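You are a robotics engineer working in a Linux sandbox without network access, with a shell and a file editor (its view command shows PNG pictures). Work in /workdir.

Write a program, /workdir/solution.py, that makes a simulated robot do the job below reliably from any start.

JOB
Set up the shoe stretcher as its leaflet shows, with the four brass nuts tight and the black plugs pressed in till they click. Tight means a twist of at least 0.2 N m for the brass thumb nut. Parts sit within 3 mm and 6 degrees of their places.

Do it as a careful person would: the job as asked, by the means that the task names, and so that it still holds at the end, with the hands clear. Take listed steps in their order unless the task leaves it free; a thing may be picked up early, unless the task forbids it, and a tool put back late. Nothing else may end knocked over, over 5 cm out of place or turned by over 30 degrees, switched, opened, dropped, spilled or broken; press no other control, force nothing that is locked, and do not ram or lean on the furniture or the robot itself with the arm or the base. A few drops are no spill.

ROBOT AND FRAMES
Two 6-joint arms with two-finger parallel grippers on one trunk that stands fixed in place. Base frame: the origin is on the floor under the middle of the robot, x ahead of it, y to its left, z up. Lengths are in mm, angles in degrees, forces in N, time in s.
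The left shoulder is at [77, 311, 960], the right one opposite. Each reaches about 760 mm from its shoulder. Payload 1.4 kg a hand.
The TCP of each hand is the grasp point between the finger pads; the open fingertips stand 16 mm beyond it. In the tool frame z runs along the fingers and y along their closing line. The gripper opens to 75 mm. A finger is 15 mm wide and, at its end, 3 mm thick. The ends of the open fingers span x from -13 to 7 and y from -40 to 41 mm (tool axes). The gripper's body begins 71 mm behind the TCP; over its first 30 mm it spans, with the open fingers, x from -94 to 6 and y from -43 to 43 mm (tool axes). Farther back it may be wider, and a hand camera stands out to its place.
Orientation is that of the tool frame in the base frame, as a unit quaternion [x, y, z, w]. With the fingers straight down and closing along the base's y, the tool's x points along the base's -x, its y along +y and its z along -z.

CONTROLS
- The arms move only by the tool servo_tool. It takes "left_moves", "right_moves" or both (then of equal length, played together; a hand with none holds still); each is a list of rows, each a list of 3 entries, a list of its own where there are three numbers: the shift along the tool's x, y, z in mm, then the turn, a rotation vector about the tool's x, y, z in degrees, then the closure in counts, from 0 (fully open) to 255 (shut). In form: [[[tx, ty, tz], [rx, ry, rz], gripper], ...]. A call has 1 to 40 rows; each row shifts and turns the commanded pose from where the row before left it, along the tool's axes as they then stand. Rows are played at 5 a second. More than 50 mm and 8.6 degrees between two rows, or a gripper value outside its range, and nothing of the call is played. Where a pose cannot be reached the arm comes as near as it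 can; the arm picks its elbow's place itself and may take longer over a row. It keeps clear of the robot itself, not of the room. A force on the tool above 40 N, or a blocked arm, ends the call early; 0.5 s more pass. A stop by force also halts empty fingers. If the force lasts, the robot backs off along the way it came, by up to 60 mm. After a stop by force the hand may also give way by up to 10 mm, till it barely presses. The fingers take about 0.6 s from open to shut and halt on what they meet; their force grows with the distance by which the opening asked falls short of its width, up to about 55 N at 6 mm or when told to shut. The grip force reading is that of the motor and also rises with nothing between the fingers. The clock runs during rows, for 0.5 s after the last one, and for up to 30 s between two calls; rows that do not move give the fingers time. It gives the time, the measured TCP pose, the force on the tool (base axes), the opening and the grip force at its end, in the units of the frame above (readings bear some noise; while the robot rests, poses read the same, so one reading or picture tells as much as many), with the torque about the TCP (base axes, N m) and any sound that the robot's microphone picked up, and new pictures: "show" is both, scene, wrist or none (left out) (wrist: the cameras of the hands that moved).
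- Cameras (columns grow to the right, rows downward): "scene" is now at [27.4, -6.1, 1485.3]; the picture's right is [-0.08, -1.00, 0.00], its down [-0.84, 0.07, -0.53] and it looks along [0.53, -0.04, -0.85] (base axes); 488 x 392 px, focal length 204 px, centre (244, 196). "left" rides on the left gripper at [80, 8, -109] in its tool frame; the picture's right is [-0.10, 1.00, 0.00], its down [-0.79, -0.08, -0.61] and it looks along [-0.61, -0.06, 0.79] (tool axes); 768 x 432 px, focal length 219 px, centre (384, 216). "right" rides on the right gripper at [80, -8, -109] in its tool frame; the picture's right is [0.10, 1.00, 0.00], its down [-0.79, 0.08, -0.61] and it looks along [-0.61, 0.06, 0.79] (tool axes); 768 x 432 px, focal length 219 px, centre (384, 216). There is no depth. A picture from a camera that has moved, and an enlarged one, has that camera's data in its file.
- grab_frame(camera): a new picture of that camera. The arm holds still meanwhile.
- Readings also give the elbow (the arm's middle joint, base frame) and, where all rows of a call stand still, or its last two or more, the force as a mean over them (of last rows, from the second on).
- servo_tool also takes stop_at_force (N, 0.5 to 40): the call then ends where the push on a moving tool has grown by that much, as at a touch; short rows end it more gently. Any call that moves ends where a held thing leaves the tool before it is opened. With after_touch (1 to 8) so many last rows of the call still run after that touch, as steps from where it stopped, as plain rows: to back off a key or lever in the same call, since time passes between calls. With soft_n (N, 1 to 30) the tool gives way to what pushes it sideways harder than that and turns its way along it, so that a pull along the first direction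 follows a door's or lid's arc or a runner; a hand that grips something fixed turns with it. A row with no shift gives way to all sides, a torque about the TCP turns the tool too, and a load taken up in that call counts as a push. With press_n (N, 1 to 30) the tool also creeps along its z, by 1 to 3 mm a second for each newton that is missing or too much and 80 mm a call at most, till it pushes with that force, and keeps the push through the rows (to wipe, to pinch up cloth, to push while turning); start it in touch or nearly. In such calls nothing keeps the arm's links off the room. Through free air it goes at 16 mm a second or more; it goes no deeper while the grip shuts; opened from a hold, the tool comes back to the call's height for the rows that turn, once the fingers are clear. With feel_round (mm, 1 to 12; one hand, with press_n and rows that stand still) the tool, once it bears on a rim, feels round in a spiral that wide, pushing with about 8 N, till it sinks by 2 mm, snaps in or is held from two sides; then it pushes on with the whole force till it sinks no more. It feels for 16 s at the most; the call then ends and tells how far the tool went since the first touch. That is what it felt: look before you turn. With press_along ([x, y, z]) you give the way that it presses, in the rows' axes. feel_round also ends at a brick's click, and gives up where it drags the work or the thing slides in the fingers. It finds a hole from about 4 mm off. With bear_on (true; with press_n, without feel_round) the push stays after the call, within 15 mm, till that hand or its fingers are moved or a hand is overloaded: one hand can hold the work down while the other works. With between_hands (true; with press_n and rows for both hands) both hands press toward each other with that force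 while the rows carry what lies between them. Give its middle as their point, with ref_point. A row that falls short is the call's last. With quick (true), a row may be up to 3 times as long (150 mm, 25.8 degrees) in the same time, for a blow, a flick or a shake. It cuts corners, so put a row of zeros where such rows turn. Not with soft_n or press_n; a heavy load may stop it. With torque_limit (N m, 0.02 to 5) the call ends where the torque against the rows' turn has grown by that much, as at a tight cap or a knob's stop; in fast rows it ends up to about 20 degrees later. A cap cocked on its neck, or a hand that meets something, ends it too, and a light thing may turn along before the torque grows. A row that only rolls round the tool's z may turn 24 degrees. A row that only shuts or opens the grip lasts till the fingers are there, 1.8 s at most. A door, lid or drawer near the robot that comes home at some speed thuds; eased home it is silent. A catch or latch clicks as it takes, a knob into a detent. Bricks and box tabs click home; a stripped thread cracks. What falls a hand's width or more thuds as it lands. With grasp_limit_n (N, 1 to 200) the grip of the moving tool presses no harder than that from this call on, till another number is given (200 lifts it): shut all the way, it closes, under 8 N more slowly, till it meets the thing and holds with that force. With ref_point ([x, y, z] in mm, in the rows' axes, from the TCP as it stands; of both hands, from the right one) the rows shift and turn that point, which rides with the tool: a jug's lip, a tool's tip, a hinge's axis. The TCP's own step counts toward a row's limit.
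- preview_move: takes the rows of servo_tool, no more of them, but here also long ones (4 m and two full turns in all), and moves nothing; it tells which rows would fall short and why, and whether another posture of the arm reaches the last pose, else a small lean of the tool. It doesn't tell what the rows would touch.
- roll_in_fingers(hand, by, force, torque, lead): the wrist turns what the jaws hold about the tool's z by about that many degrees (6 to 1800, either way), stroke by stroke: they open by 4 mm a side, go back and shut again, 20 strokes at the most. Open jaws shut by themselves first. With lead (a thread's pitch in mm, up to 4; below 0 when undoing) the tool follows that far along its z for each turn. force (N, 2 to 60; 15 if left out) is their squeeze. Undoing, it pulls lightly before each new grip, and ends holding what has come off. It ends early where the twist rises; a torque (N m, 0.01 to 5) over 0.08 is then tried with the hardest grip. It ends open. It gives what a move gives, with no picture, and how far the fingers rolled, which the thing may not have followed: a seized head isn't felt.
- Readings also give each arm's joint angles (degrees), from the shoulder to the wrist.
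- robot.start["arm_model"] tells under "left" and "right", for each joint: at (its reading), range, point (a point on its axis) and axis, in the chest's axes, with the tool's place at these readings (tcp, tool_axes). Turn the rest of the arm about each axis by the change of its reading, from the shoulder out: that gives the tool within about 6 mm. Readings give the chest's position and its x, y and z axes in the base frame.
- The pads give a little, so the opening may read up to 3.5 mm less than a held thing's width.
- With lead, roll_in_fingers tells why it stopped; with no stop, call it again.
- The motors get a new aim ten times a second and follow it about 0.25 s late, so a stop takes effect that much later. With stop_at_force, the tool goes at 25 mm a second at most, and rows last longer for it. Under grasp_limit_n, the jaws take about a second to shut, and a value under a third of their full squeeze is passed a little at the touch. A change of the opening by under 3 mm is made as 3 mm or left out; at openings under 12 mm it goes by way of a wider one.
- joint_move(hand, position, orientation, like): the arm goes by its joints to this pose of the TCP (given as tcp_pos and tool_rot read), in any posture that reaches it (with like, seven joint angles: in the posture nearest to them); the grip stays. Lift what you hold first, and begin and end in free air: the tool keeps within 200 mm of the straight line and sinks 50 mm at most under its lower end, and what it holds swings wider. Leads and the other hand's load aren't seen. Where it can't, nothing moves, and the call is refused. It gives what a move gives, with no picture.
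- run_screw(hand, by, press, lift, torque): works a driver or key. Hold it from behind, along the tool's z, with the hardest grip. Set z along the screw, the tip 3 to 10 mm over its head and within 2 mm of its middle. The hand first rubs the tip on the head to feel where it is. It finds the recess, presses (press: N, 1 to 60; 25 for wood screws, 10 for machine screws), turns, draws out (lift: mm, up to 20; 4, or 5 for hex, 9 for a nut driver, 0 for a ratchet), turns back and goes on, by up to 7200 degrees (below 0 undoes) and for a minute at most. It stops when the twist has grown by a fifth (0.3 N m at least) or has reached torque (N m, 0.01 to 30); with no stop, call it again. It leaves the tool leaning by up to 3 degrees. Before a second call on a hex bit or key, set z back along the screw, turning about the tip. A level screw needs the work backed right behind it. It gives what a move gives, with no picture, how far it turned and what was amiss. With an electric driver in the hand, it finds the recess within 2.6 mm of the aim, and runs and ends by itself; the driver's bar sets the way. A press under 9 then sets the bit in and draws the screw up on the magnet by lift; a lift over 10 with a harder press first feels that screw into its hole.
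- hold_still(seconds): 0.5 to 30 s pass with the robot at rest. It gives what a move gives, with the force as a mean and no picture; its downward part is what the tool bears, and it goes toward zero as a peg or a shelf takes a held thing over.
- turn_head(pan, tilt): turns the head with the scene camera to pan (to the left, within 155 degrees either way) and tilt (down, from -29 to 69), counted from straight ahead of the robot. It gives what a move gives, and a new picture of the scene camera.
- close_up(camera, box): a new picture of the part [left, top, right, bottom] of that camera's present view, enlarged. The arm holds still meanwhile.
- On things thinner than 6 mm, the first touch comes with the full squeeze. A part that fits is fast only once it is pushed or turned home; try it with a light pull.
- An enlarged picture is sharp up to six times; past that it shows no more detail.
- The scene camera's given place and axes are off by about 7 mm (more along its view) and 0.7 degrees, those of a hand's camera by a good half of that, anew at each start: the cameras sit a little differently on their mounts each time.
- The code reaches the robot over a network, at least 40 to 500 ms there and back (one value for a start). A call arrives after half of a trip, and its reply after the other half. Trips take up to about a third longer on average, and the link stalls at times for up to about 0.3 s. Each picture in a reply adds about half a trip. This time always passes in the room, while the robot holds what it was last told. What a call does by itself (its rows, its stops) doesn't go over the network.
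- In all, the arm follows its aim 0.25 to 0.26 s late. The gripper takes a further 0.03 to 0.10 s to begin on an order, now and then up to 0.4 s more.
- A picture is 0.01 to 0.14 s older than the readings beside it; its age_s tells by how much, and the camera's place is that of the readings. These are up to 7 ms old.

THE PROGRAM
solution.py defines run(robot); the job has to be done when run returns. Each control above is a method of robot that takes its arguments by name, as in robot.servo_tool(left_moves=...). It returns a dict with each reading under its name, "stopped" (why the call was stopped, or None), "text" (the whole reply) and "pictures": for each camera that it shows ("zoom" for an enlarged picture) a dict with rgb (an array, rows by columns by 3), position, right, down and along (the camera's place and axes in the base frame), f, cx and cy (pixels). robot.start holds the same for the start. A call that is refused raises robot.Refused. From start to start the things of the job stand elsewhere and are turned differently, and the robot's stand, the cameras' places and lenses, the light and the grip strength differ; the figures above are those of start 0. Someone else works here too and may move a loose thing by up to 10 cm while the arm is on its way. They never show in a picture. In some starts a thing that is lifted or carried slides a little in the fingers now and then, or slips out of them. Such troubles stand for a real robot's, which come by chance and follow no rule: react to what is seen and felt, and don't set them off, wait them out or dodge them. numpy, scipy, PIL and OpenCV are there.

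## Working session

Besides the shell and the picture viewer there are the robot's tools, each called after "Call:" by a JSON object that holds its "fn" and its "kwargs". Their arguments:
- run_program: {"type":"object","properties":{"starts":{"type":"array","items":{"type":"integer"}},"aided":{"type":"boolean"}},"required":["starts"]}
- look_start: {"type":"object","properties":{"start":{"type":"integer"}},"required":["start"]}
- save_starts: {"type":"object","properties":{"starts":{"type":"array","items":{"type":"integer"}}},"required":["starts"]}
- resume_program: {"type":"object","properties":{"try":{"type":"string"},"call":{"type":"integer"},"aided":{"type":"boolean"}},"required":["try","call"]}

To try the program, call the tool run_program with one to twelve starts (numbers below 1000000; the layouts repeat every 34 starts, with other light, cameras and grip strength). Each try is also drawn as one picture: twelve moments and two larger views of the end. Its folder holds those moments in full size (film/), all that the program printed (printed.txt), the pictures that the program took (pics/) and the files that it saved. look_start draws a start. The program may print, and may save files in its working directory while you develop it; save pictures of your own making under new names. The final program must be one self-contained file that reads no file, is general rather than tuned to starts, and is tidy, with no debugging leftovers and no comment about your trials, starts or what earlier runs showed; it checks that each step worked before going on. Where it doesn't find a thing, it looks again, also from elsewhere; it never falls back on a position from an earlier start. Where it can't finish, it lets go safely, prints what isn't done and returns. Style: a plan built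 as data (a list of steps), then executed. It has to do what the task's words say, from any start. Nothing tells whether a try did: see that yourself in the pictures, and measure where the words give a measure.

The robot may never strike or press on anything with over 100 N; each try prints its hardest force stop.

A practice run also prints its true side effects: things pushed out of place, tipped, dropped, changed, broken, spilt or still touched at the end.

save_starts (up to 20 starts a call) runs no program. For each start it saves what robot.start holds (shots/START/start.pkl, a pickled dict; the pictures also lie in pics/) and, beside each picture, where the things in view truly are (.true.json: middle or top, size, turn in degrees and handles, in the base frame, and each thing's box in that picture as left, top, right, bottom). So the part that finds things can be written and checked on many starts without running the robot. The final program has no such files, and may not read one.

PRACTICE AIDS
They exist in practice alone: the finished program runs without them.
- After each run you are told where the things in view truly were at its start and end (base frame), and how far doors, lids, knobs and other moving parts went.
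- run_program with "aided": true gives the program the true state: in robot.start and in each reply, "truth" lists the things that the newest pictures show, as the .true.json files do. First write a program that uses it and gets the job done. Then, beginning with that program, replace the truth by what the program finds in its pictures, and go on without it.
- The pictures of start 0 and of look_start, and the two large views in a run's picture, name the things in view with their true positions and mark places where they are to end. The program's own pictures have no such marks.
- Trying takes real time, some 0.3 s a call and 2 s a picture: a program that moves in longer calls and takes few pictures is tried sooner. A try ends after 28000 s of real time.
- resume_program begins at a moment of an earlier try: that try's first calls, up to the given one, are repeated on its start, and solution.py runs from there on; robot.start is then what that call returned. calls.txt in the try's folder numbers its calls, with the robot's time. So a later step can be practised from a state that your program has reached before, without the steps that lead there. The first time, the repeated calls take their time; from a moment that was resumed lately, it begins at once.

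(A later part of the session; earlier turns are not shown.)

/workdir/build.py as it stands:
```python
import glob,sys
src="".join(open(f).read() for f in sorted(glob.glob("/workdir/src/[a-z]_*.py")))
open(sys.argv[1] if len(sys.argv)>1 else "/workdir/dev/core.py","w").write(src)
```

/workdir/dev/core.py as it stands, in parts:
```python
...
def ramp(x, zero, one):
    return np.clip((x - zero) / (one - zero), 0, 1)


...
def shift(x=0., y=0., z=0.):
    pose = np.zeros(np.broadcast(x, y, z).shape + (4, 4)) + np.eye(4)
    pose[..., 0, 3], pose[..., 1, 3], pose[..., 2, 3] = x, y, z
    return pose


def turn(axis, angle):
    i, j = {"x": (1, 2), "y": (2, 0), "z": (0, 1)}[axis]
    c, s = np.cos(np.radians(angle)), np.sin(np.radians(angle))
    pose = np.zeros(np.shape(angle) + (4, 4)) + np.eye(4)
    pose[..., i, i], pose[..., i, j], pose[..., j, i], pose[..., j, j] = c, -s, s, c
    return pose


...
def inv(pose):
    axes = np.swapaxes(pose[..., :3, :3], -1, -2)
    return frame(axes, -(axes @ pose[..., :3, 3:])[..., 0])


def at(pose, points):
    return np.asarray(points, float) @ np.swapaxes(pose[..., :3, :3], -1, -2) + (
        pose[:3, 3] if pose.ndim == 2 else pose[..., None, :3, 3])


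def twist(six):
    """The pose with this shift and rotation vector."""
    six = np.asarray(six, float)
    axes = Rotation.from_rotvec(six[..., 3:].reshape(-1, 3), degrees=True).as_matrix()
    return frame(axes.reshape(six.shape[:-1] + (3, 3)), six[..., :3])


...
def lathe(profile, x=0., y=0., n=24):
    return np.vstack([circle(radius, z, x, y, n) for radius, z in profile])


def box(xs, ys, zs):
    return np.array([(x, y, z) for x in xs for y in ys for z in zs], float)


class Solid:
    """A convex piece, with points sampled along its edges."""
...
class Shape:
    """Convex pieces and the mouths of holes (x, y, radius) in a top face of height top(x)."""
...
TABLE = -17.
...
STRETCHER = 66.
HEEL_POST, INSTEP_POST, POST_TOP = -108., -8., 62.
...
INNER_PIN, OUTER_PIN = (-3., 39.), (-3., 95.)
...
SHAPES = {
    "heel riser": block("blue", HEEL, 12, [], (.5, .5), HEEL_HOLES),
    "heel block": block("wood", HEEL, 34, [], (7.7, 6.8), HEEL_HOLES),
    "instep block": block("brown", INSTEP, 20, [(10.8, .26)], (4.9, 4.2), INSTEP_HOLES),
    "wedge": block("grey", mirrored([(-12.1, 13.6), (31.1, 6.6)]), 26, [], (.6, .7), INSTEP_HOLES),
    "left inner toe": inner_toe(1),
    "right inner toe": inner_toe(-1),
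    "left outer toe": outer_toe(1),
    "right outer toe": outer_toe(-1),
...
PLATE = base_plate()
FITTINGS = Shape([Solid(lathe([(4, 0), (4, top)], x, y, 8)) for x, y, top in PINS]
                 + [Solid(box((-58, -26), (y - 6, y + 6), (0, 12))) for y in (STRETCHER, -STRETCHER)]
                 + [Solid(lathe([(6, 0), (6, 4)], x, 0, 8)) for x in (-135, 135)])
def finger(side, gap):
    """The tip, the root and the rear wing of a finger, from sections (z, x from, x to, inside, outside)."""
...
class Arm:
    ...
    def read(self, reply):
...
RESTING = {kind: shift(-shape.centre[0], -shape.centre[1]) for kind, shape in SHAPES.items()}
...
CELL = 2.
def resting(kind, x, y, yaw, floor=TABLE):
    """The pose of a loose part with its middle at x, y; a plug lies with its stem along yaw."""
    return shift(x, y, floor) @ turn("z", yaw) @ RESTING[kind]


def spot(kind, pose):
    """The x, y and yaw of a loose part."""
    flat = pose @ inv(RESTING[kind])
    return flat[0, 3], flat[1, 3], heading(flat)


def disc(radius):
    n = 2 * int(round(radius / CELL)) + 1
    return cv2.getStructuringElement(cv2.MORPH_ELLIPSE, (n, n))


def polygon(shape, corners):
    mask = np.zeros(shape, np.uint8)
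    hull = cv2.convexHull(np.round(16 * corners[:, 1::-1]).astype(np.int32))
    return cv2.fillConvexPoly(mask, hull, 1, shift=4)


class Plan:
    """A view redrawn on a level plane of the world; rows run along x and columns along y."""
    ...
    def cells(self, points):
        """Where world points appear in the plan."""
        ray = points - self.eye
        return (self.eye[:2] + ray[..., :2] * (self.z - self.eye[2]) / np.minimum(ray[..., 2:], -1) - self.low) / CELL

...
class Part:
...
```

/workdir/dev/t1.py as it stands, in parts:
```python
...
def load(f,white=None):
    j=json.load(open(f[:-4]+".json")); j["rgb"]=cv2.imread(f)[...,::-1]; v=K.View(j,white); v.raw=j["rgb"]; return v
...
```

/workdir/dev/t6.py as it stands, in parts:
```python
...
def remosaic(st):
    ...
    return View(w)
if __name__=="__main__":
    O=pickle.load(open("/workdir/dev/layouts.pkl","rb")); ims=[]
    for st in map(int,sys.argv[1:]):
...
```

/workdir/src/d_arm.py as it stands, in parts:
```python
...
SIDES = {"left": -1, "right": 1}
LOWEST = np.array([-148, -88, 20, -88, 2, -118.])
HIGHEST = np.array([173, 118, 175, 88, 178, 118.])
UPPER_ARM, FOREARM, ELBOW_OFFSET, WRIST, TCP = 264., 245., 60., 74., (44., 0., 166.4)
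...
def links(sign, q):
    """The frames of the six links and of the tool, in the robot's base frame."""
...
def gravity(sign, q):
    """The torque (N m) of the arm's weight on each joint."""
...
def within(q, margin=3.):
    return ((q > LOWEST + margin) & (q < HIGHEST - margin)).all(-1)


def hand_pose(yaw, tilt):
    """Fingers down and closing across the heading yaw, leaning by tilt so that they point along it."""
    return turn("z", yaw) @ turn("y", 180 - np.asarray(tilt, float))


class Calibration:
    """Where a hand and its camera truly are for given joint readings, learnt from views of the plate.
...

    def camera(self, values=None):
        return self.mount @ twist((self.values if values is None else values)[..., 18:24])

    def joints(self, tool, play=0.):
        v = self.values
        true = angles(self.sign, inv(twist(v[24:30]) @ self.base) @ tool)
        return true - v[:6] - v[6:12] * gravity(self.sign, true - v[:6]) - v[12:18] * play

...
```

View /workdir/v/m.png

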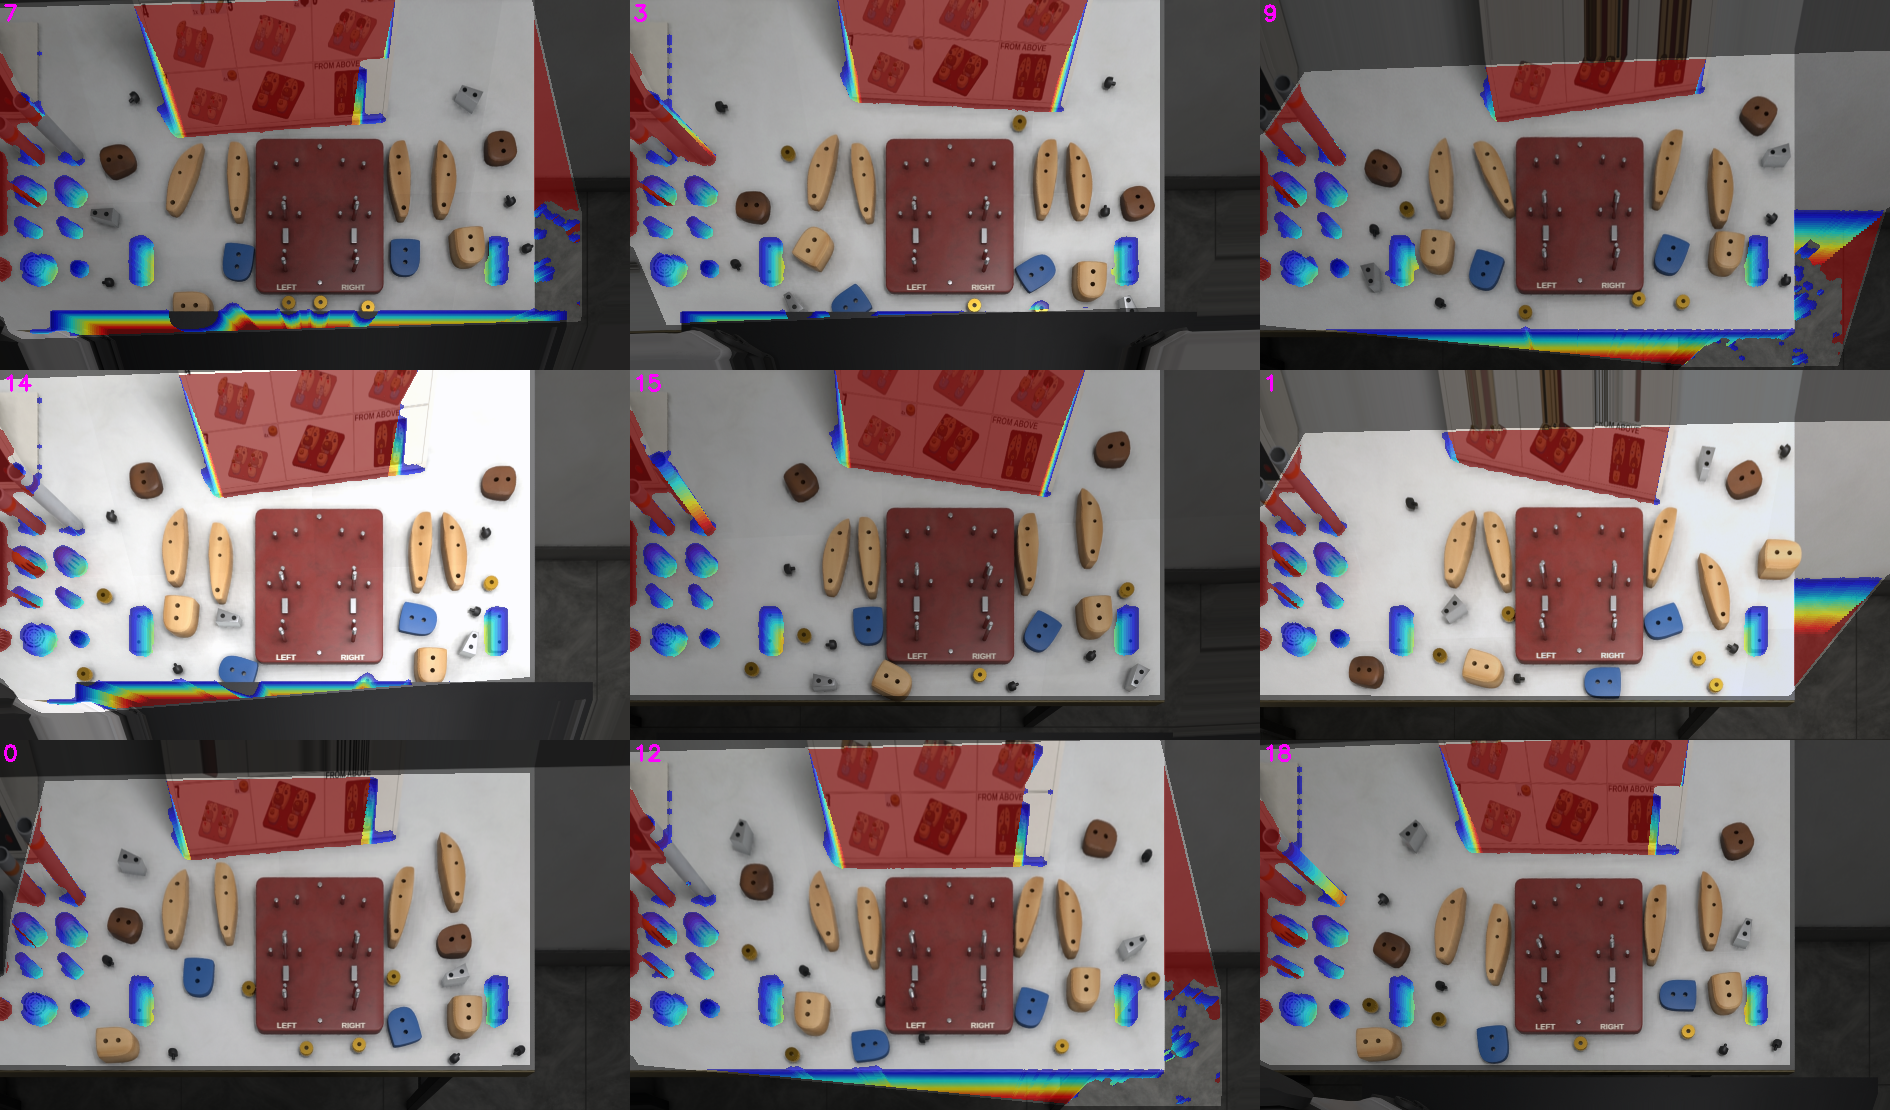

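```bash
cd /workdir && cat > src/f_room.py <<'E'


# ---------------------------------------------------------------- the room

AREA = (-400, -620), (460, 640)
SLAB = Shape([Solid(box((-200, 166), (-385, 385), (700, 862)), step=100)])


def survey_table(view, camera, known):
    """Where the table is, and how tall the unknown things on it can be at most."""
    plan = Plan(view, camera, *AREA, TABLE, [(SLAB, inv(view.given) @ shift(20))])
    smooth = cv2.GaussianBlur(np.log(plan.rgb + 8), (0, 0), .6)
    plain = plan.valid & (cv2.morphologyEx(smooth, cv2.MORPH_GRADIENT, disc(2)).max(-1) < .07) & (plan.colourless > .5)
    own = np.max([polygon(plain.shape, plan.cells(at(pose, solid.points)))
                  for shape, pose in known for solid in shape.solids], 0)
    own = cv2.dilate(own, disc(10)) > 0
    labels = ndimage.label(cv2.morphologyEx(np.uint8(plain | own), cv2.MORPH_OPEN, disc(12)) > own)[0]
    touches = np.bincount(labels[cv2.dilate(np.uint8(own), disc(4)) > 0], minlength=labels.max() + 1)
    touches[0] = 0
    table = polygon(plain.shape, np.argwhere((touches > .12 * touches.sum())[labels]))
    strange = 1 - cv2.dilate(np.uint8((touches > 10)[labels] | own), disc(2))
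    standing = cv2.morphologyEx(strange * plan.valid, cv2.MORPH_OPEN, disc(4)) & cv2.erode(table, disc(10))
    heights, eye = np.full(plain.shape, TABLE, np.float32), ((plan.eye[:2] - plan.low) / CELL)[::-1]
    for z in np.arange(TABLE + 6, 250, 6):
        heights[standing > 0] = z
        k = (plan.eye[2] - TABLE) / (plan.eye[2] - z)
        standing &= cv2.warpAffine(strange, np.c_[k * np.eye(2), (1 - k) * eye], plain.shape[::-1],
                                   flags=cv2.INTER_NEAREST | cv2.WARP_INVERSE_MAP, borderValue=1)
    return table > 0, heights
E
python3 build.py; python3 dev/t6.py 7 3 9 14 15 1 0 12 18
```

```text
(no output)
```

View /workdir/v/m.png

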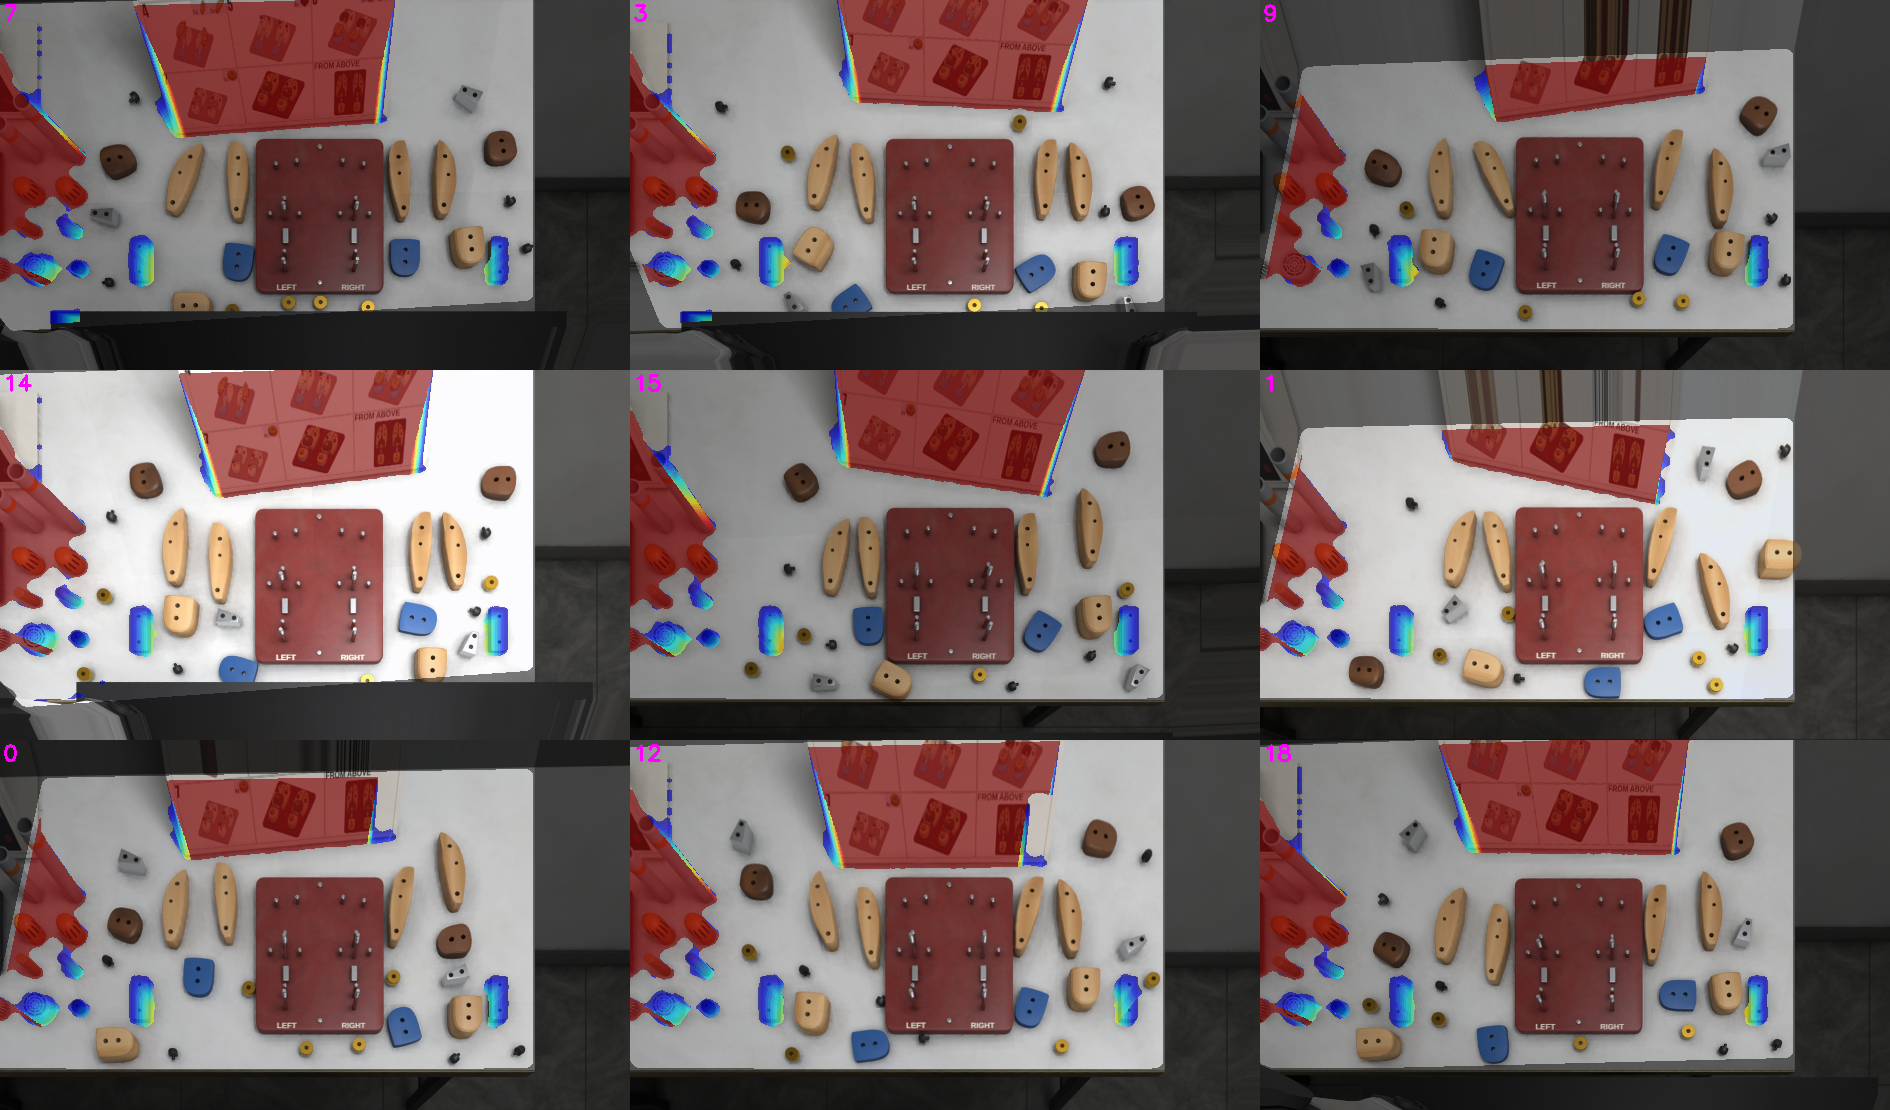

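```bash
cd /workdir && python3 - <<'E'
s=open("src/f_room.py").read()
s=s.replace('''    plain = plan.valid & (cv2.morphologyEx(smooth, cv2.MORPH_GRADIENT, disc(2)).max(-1) < .07) & (plan.colourless > .5)
''','''    rough = cv2.morphologyEx(smooth, cv2.MORPH_GRADIENT, disc(2)).max(-1)
    plain = plan.valid & (rough < .035 + 2 * np.percentile(rough[plan.valid], 25)) & (plan.colourless > .5)
''')
open("src/f_room.py","w").write(s)
E
python3 build.py; python3 dev/t6.py 0 12 9 2 4 5 6 8 10 11 13 16
```

```text
(no output)
```

View /workdir/v/m.png

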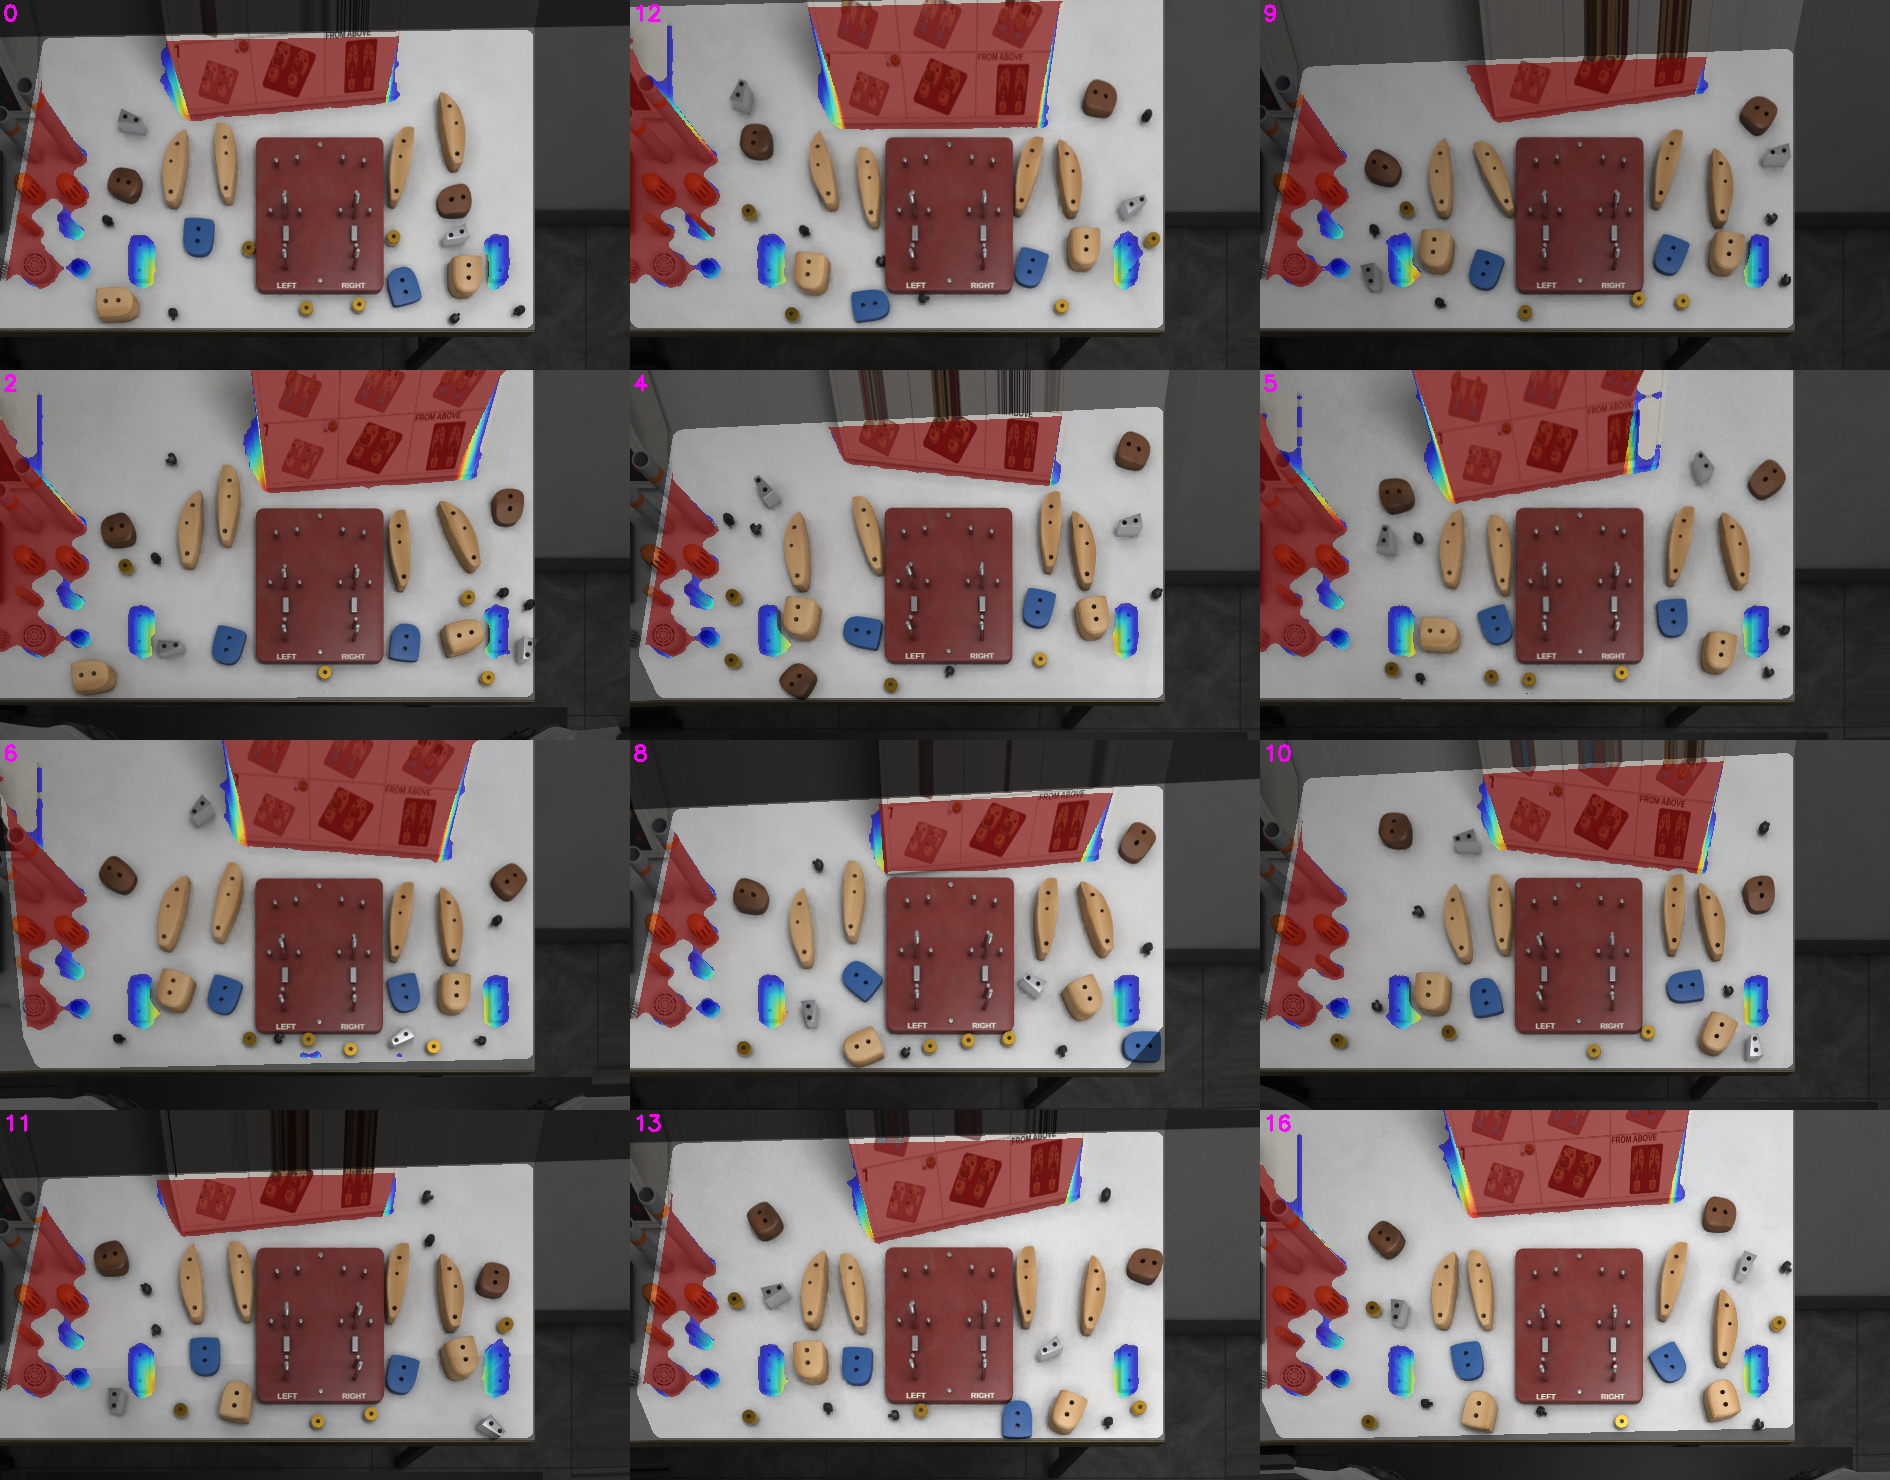

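```bash
cd /workdir && cat >> src/f_room.py <<'E'


class Relief:
    """The heights of everything on the table, widened by each of several margins."""

    MARGINS = np.array([0, 1, 2, 3, 4, 6, 8, 11, 15])

    def __init__(self, clutter, things):
        self.heights = cv2.resize(np.int16(10 * clutter), None, fx=CELL, fy=CELL, interpolation=cv2.INTER_NEAREST)
        for shape, pose in things:
            for solid in shape.solids:
                points = at(pose, solid.points)
                cells = points[:, :2] - AREA[0]
                low = np.clip(cells.min(0) - 1, 0, self.heights.shape).astype(int)
                patch = self.heights[low[0]:int(max(cells[:, 0].max(), 0)) + 2, low[1]:int(max(cells[:, 1].max(), 0)) + 2]
                if patch.size:
                    np.maximum(patch, int(10 * points[:, 2].max()), out=patch, where=polygon(patch.shape, cells - low) > 0)
        layer, layers = self.heights, []
        for margin in range(self.MARGINS[-1] + 1):
            layers += [layer] * (margin in self.MARGINS)
            layer = cv2.dilate(layer, cv2.getStructuringElement((cv2.MORPH_CROSS, cv2.MORPH_RECT)[margin % 2], (3, 3)))
        self.layers = np.stack(layers, -1).reshape(-1, len(layers))

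    def cells(self, points):
        i, j = np.moveaxis(np.clip(points[..., :2] - AREA[0] + .5, 0, np.subtract(self.heights.shape, 1)).astype(int), -1, 0)
        return i * self.heights.shape[1] + j

    def room(self, points, need, slack):
        """How many margins each set of points keeps, passing above things by need plus slack times the margin."""
        cells, spare = self.cells(points), 10 * (points[..., 2] - need)
        slack = 10 * np.broadcast_to(slack, spare.shape)
        close = np.nonzero(self.layers[cells, -1] + slack * self.MARGINS[-1] > spare)
        kept = np.full(spare.shape, len(self.MARGINS))
        kept[close] = (self.layers[cells[close]] + slack[close][:, None] * self.MARGINS <= spare[close][:, None]).sum(1)
        return kept.min(-1)


def ball(radius, centre, n=30):
    z, around = np.linspace(-1, 1, n), np.arange(n) * 2.4
    return centre + radius * np.c_[np.sqrt(1 - z * z) * np.cos(around), np.sqrt(1 - z * z) * np.sin(around), z]


FINGER = np.vstack([np.vstack([piece, Solid(piece, step=step).samples]) for piece, step in zip(finger(1, 0), (5, 12, 16))])
FINGER = FINGER[np.unique(np.round(FINGER / 2.5), axis=0, return_index=True)[1]]
FINGER = FINGER[FINGER[:, 2] > -57]


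def finger_points(gaps):
    return np.concatenate([(FINGER + np.multiply.outer(gaps, (0, .5, 0))[..., None, :]) * (1, side, 1) for side in (1, -1)], -2)


def body_points(arm, frames):
    """Points on the palm, the camera, the wrist and the forearm."""
    camera = arm.calibration.mount @ shift(z=-11)
    hand = [box(np.linspace(-94, 6.5, 8), np.linspace(-42, 42, 7), (-56,)), box((-94, 6.5), np.linspace(-42, 42, 7), (-86,)),
            at(camera, box(*[(-13, 0, 13)] * 3)), np.linspace((10, 0, -114), camera[:3, 3] - (15, 0, 0), 6),
            lathe([(30, -110), (30, -140)], -44, n=8), ball(42, (-44, 0, -166))]
    return np.concatenate([at(frames[6], np.vstack(hand)), at(frames[3], box((-90, -55), (-32, 0, 32), (35, 75, 115))),
                           at(frames[2], lathe([(42, z) for z in (130, 190, 245, 275)], -ELBOW_OFFSET, n=8))], -2)


class Room:
    """What is known of the table and the things on it."""

    def __init__(self, table, clutter, parts, arms):
        self.table, self.clutter, self.parts, self.arms = table, clutter, parts, arms

    def things(self, without=None):
        return [(FITTINGS, np.eye(4))] + [(part.shape, part.pose) for part in self.parts if part is not without]

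    def relief(self, without=None, tallest=np.inf):
        robot = [(SLAB, arm.calibration.robot()) for arm in self.arms]
        return Relief(np.minimum(self.clutter, tallest), self.things(without) + robot + [(PLATE, np.eye(4))])

    def free_spots(self, relief, radius, count=30):
        """Places on the table with this much space round them, the most spacious first."""
        free = self.table & (relief.heights[::int(CELL), ::int(CELL)] <= 10 * TABLE)
        space, spots = CELL * ndimage.distance_transform_edt(free), []
        x, y = np.meshgrid(*(np.arange(a, b, CELL) for a, b in zip(*AREA)), indexing="ij")
        shoulders = [at(arm.calibration.robot(), (60, -300 * arm.sign, 0)) for arm in self.arms]
        space *= np.min([np.hypot(x - sx, y - sy) for sx, sy, _ in shoulders], 0) < 560
        while len(spots) < count and space.max() > radius:
            k = np.unravel_index(space.argmax(), space.shape)
            spots.append((x[k], y[k]))
            space[np.hypot(x - x[k], y - y[k]) < 45] = 0
        return spots
E
cat > src/g_plans.py <<'E'


# ---------------------------------------------------------------- planning grasps and ways

ROOM_COST = np.array([np.inf, 14, 6, 3, 1.6, 1, .5, .25, .1, 0])
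OPENINGS = ((15, .2), (11, .5), (8, 1), (5.5, 2.5))
REGRASP, HOVER = 2.5, 40.
BITE = (-2, 0, 9)
# Where along a part its sides are gripped, and how far above its underside the fingertips end.
GRIPS = {"heel riser": ((14, 4, 28), (2.5,)), "heel block": ((14, 4, 28), (12, 19)), "instep block": ((10, 2), (3,)),
         "wedge": ((-8, 8), (9, 15)), "inner toe": ((62, 50, 74), (8, 13)), "outer toe": ((45, 56, 34), (8, 13))}


def holds(kind):
    """Ways to hold a resting part: x, y, the fingers' heading, their tilts, the tips' height, and a cost."""
    tilts = np.arange(-30, 56, 5)
    if kind == "nut":
        return [(0, 0, 0, tilts, 3.5, 0)]
    if kind == "plug":
        return [(-6, 0, 180, (-35, -33), 2.2, 0), (-1, 0, 0, (48, 52, 55), 2.2, .5),
                *((0, 0, yaw, tilts[2:], 2.5, 0) for yaw in (0, 180)), *((2, 0, yaw, tilts[2:], 2.5, 2) for yaw in (90, 270))]
    xs, lows = GRIPS[kind.replace("left ", "").replace("right ", "")]
    solid = SHAPES[kind].solids[0]
    rim, found = solid.samples[solid.samples[:, 2] < .1], []
    for rank, x in enumerate(xs):
        near = rim[(np.abs(rim[:, 0] - x) < 7) & (np.abs(solid.along[solid.samples[:, 2] < .1, 0]) > .7)]
        slope, y = np.mean([np.polyfit(side[:, 0] - x, side[:, 1], 1) for side in (near[near[:, 1] > 0], near[near[:, 1] < 0])], 0)
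        found += [(x, y, np.degrees(slope) + back, tilts, low, .3 * rank + .4 * (low > lows[0]))
                  for back in (0, 180) for low in lows]
    if kind == "wedge":
        found += [(9.5, 0, yaw, tilts, low, .4 * (low > lows[0]) - .5) for yaw in (90, 270) for low in lows]
    middle = SHAPES[kind].centre
    return [(x - middle[0], y - middle[1], *rest) for x, y, *rest in found]


class Grasps:
    """The poses of the tool in a part's frame that grip it; a firm one is square enough to fit the part with."""

    def __init__(self, kind):
        shape, rows = SHAPES[kind], []
        points = at(RESTING[kind], shape.points)
        for k, (x, y, yaw, tilts, low, cost) in enumerate(holds(kind)):
            slants = [(0, 0)] + [(s * a, t * b) for a, b in ((15, 0), (0, 12), (15, 12)) for s in (1, -1)[:1 + (a > 0)]
                                 for t in (1, -1)[:1 + (b > 0)] if k < 4 or kind == "plug"]
            for (skew, aside), tilt in ((slant, tilt) for slant in slants for tilt in tilts):
                if (skew or aside) and (tilt % 15 != 10 or kind == "nut" and skew):
                    continue
                place = shift(x, y) @ turn("z", yaw + skew)
                local = at(inv(place), points)
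                across = local[np.abs(local[:, 0]) < 35, 1]
                hand = turn("x", aside) @ hand_pose(0, tilt)
                width = np.ptp(across) + 10 * np.radians(abs(aside)) * (kind != "plug")
                tips = at(hand, box((-5, 6.5), (-width / 2 - 8, width / 2 + 8), (16,)))
                bite = at(hand, BITE)
                middle = (across.min() + across.max()) / 2
                pose = place @ shift(-bite[0], middle - bite[1], low - tips[:, 2].min()) @ hand
                rows.append((inv(RESTING[kind]) @ pose, width, cost + 2.5 * (skew != 0) + 3 * (aside != 0), not (skew or aside)))
        self.pose, self.width, self.cost, self.firm = (np.array(column) for column in zip(*rows))


GRASPS = {kind: Grasps(kind) for kind in SHAPES}


def spins(kind, seated):
    """The turns about its own axis that leave a part as it is, as far as a grasp goes."""
    return turn("z", np.arange(0, 360, 15. if seated else 10.) if kind == "nut" or kind == "plug" and seated else np.zeros(1))


def assess(arm, relief, tools, width, rise=HOVER):
    """What it costs to come straight down to each tool pose, and how wide the fingers should be there."""
    cost, gap = np.full(tools.shape[:-2], np.inf), np.zeros(tools.shape[:-2])
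    q = arm.calibration.joints(tools)
    ok = within(q) & (tools[..., 2, 2] < -.2)
    ok[ok] = within(arm.calibration.joints(shift(z=rise) @ tools[ok]))
    width = np.broadcast_to(width, ok.shape)
    for k in np.array_split(np.argwhere(ok), ok.sum() // 1000 + 1):
        k = tuple(k.T)
        frames = arm.calibration.frames(q[k])
        body = ROOM_COST[relief.room(body_points(arm, frames), 3, 1)]
        reach = np.linalg.norm(finger_points(0.)[:, ::2], axis=1)
        gaps = np.minimum([width[k] + more for more, _ in OPENINGS], 75)
        fingers = [ROOM_COST[relief.room(at(frames[6], finger_points(wide)), 1 + reach / 50, ramp(reach, 40, 200))]
                   + extra + 3 * ramp(wide - width[k], more, 0) + np.where(wide < width[k] + 2, np.inf, 0)
                   for wide, (more, extra) in zip(gaps, OPENINGS)]
        limits = np.minimum(q[k] - LOWEST, HIGHEST - q[k])
        cramped = 2 * ramp(limits[:, 2:], (25, 14, 14, 14), 3).max(1)
        steep = (np.degrees(np.arccos(np.clip(-frames[6][:, 2, 2], -1, 1))) / 55) ** 2 + .3 * frames[6][:, 2, 0].clip(0)
        cost[k] = body + np.min(fingers, 0) + cramped + steep
        gap[k] = np.take_along_axis(gaps, np.argmin(fingers, 0)[None], 0)[0]
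    return cost, gap


def best_spin(arm, relief, kind, poses, grasps, widths, seated=False):
    """For each pose of a part and each grasp: the cost, the tool's pose and the opening."""
    tools = poses[:, None, None] @ spins(kind, seated)[:, None] @ grasps
    cost, gap = assess(arm, relief, tools, widths)
    i, j = np.indices((len(poses), len(grasps)))
    k = cost.argmin(1)
    return cost[i, k, j], tools[i, k, j], gap[i, k, j]


class Route:
    """The cheapest way of a part to its seat: which hand takes it how, and where it may be set down on the way."""

    def __init__(self, room, relief, part, seat):
        kind, grasps = part.kind, GRASPS[part.kind]

        def costs(poses, wanted, seated=False):
            """By arm, pose and grasp."""
            table = np.full((len(room.arms), len(poses), len(grasps.cost)), np.inf)
            for arm, row, k in zip(room.arms, table, np.broadcast_to(wanted, table[:, 0].shape)):
                if k.any():
                    row[:, k] = best_spin(arm, relief, kind, poses, grasps.pose[k], grasps.width[k], seated)[0]
            return table

        def cheapest(table, count):
            return np.isfinite(table) & (table <= np.sort(table, None)[count])

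        take = costs(part.pose[None], True)[:, 0] + grasps.cost
        fit = costs(seat[None], grasps.firm, True)[:, 0] + grasps.cost
        total, self.stops, self.rest = take + fit, np.zeros((0, 4, 4)), np.zeros(0)
        if total.min() > 3 + REGRASP:
            spots = room.free_spots(relief, 14 + SHAPES[kind].radius, 8 if kind == "nut" else 30)
            stops = np.array([resting(kind, x, y, yaw) for x, y in spots
                              for yaw in range(0, 360, 360 if kind == "nut" else 20)]).reshape(-1, 4, 4)
            rest = (costs(stops, cheapest(fit, 7)) + fit[:, None]).min((0, 2)) + REGRASP
            k = np.argsort(rest)[:40]
            self.stops, self.rest = stops[k], rest[k]
            total = np.minimum(total, take + (costs(self.stops, cheapest(take, 30)) + self.rest[:, None]).min(1, initial=np.inf))
            if total.min() > 6 + 2 * REGRASP:
                k = np.r_[k[:15], np.arange(len(stops))[::len(stops) // 45 * 2 + 1]]
                self.stops, rest = stops[k], rest[k]
                legs = costs(self.stops, (grasps.cost < .1) | cheapest(take, 30))
                onward = (legs + rest[:, None]).min(1, keepdims=True, initial=np.inf)
                self.rest = np.minimum(rest, (legs + onward).min((0, 2)) + REGRASP)
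                total = np.minimum(total, take + (legs + self.rest[:, None]).min(1, initial=np.inf))
        a, g = np.unravel_index(total.argmin(), total.shape)
        self.cost, self.arm, self.grasp, self.width = total[a, g], room.arms[a], grasps.pose[g], grasps.width[g]
        self.direct = self.cost == take[a, g] + fit[a, g]
        self.take, self.fit, self.firm = take[a, g], fit.min(), grasps.firm[g]
E
python3 - <<'E'
s=open("src/d_arm.py").read()
s=s.replace('''    def camera(self, values=None):
        return self.mount @''','''    def robot(self):
        return twist(self.values[24:30]) @ self.base

    def frames(self, q):
        true = q + self.values[:6] + self.values[6:12] * gravity(self.sign, q)
        return [self.robot() @ link for link in links(self.sign, true)]

    def camera(self, values=None):
        return self.mount @''')
s=s.replace("inv(twist(v[24:30]) @ self.base) @ tool)","inv(self.robot()) @ tool)")
open("src/d_arm.py","w").write(s)
E
cat > src/z_plan.py <<'E'


# ---------------------------------------------------------------- the job

BOTH = (("left", 1), ("right", -1))


def seat(x, y, z=0.):
    return shift(x, y, z)


PLAN = [
    *(("heel riser", seat(HEEL_POST, s * STRETCHER)) for _, s in BOTH),
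    *(("wedge", seat(INSTEP_POST, s * STRETCHER)) for _, s in BOTH),
    *((f"{side} inner toe", seat(INNER_PIN[0], s * INNER_PIN[1])) for side, s in BOTH),
    *((f"{side} outer toe", seat(OUTER_PIN[0], s * OUTER_PIN[1])) for side, s in BOTH),
    *(("plug", seat(x, s * y, 26)) for x, y in ((64.2, 39.7), (56.3, 95)) for _, s in BOTH),
    *(("instep block", seat(INSTEP_POST, s * STRETCHER, 26)) for _, s in BOTH),
    *(("heel block", seat(HEEL_POST, s * STRETCHER, 12)) for _, s in BOTH),
    *(("nut", seat(x, s * STRETCHER, 46)) for x in (INSTEP_POST, HEEL_POST) for _, s in BOTH),
]
E
python3 build.py; cat > dev/t7.py <<'E'
from t6 import *
class A:
    def __init__(s,n,B): s.name=n; s.sign=SIDES[n]; s.calibration=Calibration(s.sign,B)
def room_of(st):
    PL,cam,ps=pickle.load(open("/workdir/dev/layouts.pkl","rb"))[st]
    try: table,H=pickle.load(open(f"/tmp/room{st}.pkl","rb"))
    except Exception:
        table,H=survey_table(remosaic(st),cam,[(PLATE,np.eye(4)),(FITTINGS,np.eye(4))]+[(SHAPES[k],p) for k,p in ps]); pickle.dump((table,H),open(f"/tmp/room{st}.pkl","wb"))
    return Room(table,H,[Part(k,p) for k,p in ps],[A(n,inv(PL)) for n in SIDES]),PL
if __name__=="__main__":
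  print({k:len(g.cost) for k,g in GRASPS.items()},len(FINGER))
  for st in map(int,sys.argv[1:]):
    room,PL=room_of(st); t=time.time(); out=[]
    for i,(kind,S) in enumerate(PLAN):
        ps=sorted([p for p in room.parts if p.kind==kind and not p.fitted],key=lambda p:p.pose[1,3]); ys=sorted(s[1,3] for k,s in PLAN[i:] if k==kind)
        if not ps: continue
        p=ps[min(ys.index(S[1,3]),len(ps)-1)]; r=Route(room,room.relief(p),p,S)
        x,y,yaw=spot(kind,p.pose); b=at(PL,(x,y,0))
        out.append("%s%s%.0f"%("".join(w[0] for w in kind.split()[-2:]),":" if r.direct else "~",r.cost)+(" [take %.1f fit %.1f at %d,%d,%d]"%(r.take,r.fit,*b[:2],yaw) if r.cost>(14 if kind!="plug" else 18) else ""))
        p.pose,p.fitted=S,True
    print(st,"%.0fs"%(time.time()-t),*out)
E
python3 dev/t7.py 7 1
```

```text
{'heel riser': 300, 'heel block': 408, 'instep block': 264, 'wedge': 408, 'left inner toe': 408, 'right inner toe': 408, 'left outer toe': 408, 'right outer toe': 408, 'plug': 277, 'nut': 30} 156Traceback (most recent call last):
  File "/workdir/dev/t7.py", line 17, in <module>
    p=ps[min(ys.index(S[1,3]),len(ps)-1)]; r=Route(room,room.relief(p),p,S)
                                             ~~~~~^^^^^^^^^^^^^^^^^^^^^^^^^
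  File "/workdir/dev/core.py", line 1093, in __init__
    take = costs(part.pose[None], True)[:, 0] + grasps.cost
           ~~~~~^^^^^^^^^^^^^^^^^^^^^^^
  File "/workdir/dev/core.py", line 1087, in costs
    row[:, k] = best_spin(arm, relief, kind, poses, grasps.pose[k], grasps.width[k], seated)[0]
                ~~~~~~~~~^^^^^^^^^^^^^^^^^^^^^^^^^^^^^^^^^^^^^^^^^^^^^^^^^^^^^^^^^^^^^^^^^^^
  File "/workdir/dev/core.py", line 1070, in best_spin
    cost, gap = assess(arm, relief, tools, widths)
                ~~~~~~^^^^^^^^^^^^^^^^^^^^^^^^^^^^
  File "/workdir/dev/core.py", line 1060, in assess
    cramped = 2 * ramp(limits[:, 2:], (25, 14, 14, 14), 3).max(1)
                  ~~~~^^^^^^^^^^^^^^^^^^^^^^^^^^^^^^^^^^^^
  File "/workdir/dev/core.py", line 16, in ramp
    return np.clip((x - zero) / (one - zero), 0, 1)
                                 ~~~~^~~~~~
TypeError: unsupported operand type(s) for -: 'int' and 'tuple'
```

```bash
cd /workdir && sed -i 's/ramp(limits\[:, 2:\], (25, 14, 14, 14), 3)/ramp(limits[:, 2:], np.array([25, 14, 14, 14]), 3)/' src/g_plans.py && python3 build.py && export OMP_NUM_THREADS=1 OPENBLAS_NUM_THREADS=1 && (python3 dev/t7.py 0 1 2 3 4 5 6 7 8 9 > v/a.txt 2>&1 & python3 dev/t7.py 10 11 12 13 14 15 16 17 18 19 > v/b.txt 2>&1; wait; cat v/a.txt v/b.txt)
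```

```text
{'heel riser': 300, 'heel block': 408, 'instep block': 264, 'wedge': 408, 'left inner toe': 408, 'right inner toe': 408, 'left outer toe': 408, 'right outer toe': 408, 'plug': 277, 'nut': 30} 156
0 3s hr:1 hr~4 w~5 w:1 it:1 it:5 ot:7 ot:9 p:inf [take inf fit inf at 331,268,-176] p:inf [take inf fit inf at 325,-288,-46] p:inf [take inf fit inf at 513,399,-121] p:inf [take inf fit inf at 341,-416,121] ib:1 ib:1 hb:0 hb:3 n:1 n:1 n:1 n:1
1 3s hr~7 hr:1 w:0 w~8 it:4 it:4 ot:7 ot:7 p:inf [take inf fit inf at 342,151,-92] p:inf [take inf fit inf at 400,-274,61] p:inf [take inf fit inf at 688,362,-98] p:inf [take inf fit inf at 789,-377,44] ib:1 ib:inf [take inf fit 0.3 at 733,-295,112] hb:1 hb:0 n:1 n:1 n:0 n:0
2 3s hr:1 hr~5 w:2 w:0 it:2 it:4 ot:7 ot:7 p:inf [take inf fit inf at 676,271,115] p:inf [take inf fit inf at 412,-383,104] p:inf [take inf fit inf at 480,303,-142] p:inf [take inf fit inf at 388,-434,142] ib:1 ib~3 hb:2 hb:0 n:3 n:1 n:0 n:0
3 4s hr~8 hr:5 w~10 w:inf [take inf fit 0.2 at 195,-369,18] it:1 it:1 ot:6 ot:7 p:inf [take inf fit inf at 279,402,-149] p:inf [take inf fit inf at 386,-327,-3] p:inf [take inf fit inf at 590,433,-87] p:inf [take inf fit inf at 641,-333,-102] ib:2 ib:0 hb~3 hb~8 n:0 n:3 n~38 [take 34.1 fit 0.2 at 199,-69,0]
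4 3s hr:1 hr:1 w:2 w~4 it:4 it:2 ot:7 ot:6 p:inf [take inf fit inf at 586,461,-54] p:inf [take inf fit inf at 307,76,150] p:inf [take inf fit inf at 605,515,54] p:inf [take inf fit inf at 462,-331,-54] ib:2 ib:inf [take inf fit 0.2 at 743,-284,-108] hb:1 hb:2 n:0 n:0 n:1 n:0
Traceback (most recent call last):
  File "/workdir/dev/t7.py", line 17, in <module>
    p=ps[min(ys.index(S[1,3]),len(ps)-1)]; r=Route(room,room.relief(p),p,S)
                                             ~~~~~^^^^^^^^^^^^^^^^^^^^^^^^^
  File "/workdir/dev/core.py", line 1100, in __init__
    rest = (costs(stops, cheapest(fit, 7)) + fit[:, None]).min((0, 2)) + REGRASP
            ~~~~~^^^^^^^^^^^^^^^^^^^^^^^^^
  File "/workdir/dev/core.py", line 1085, in costs
    for arm, row, k in zip(room.arms, table, np.broadcast_to(wanted, table[:, 0].shape)):
                                                                     ~~~~~^^^^^^
IndexError: index 0 is out of bounds for axis 1 with size 0
{'heel riser': 300, 'heel block': 408, 'instep block': 264, 'wedge': 408, 'left inner toe': 408, 'right inner toe': 408, 'left outer toe': 408, 'right outer toe': 408, 'plug': 277, 'nut': 30} 156
Traceback (most recent call last):
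  File "/workdir/dev/t7.py", line 17, in <module>
    p=ps[min(ys.index(S[1,3]),len(ps)-1)]; r=Route(room,room.relief(p),p,S)
                                             ~~~~~^^^^^^^^^^^^^^^^^^^^^^^^^
  File "/workdir/dev/core.py", line 1100, in __init__
    rest = (costs(stops, cheapest(fit, 7)) + fit[:, None]).min((0, 2)) + REGRASP
            ~~~~~^^^^^^^^^^^^^^^^^^^^^^^^^
  File "/workdir/dev/core.py", line 1085, in costs
    for arm, row, k in zip(room.arms, table, np.broadcast_to(wanted, table[:, 0].shape)):
                                                                     ~~~~~^^^^^^
IndexError: index 0 is out of bounds for axis 1 with size 0
```

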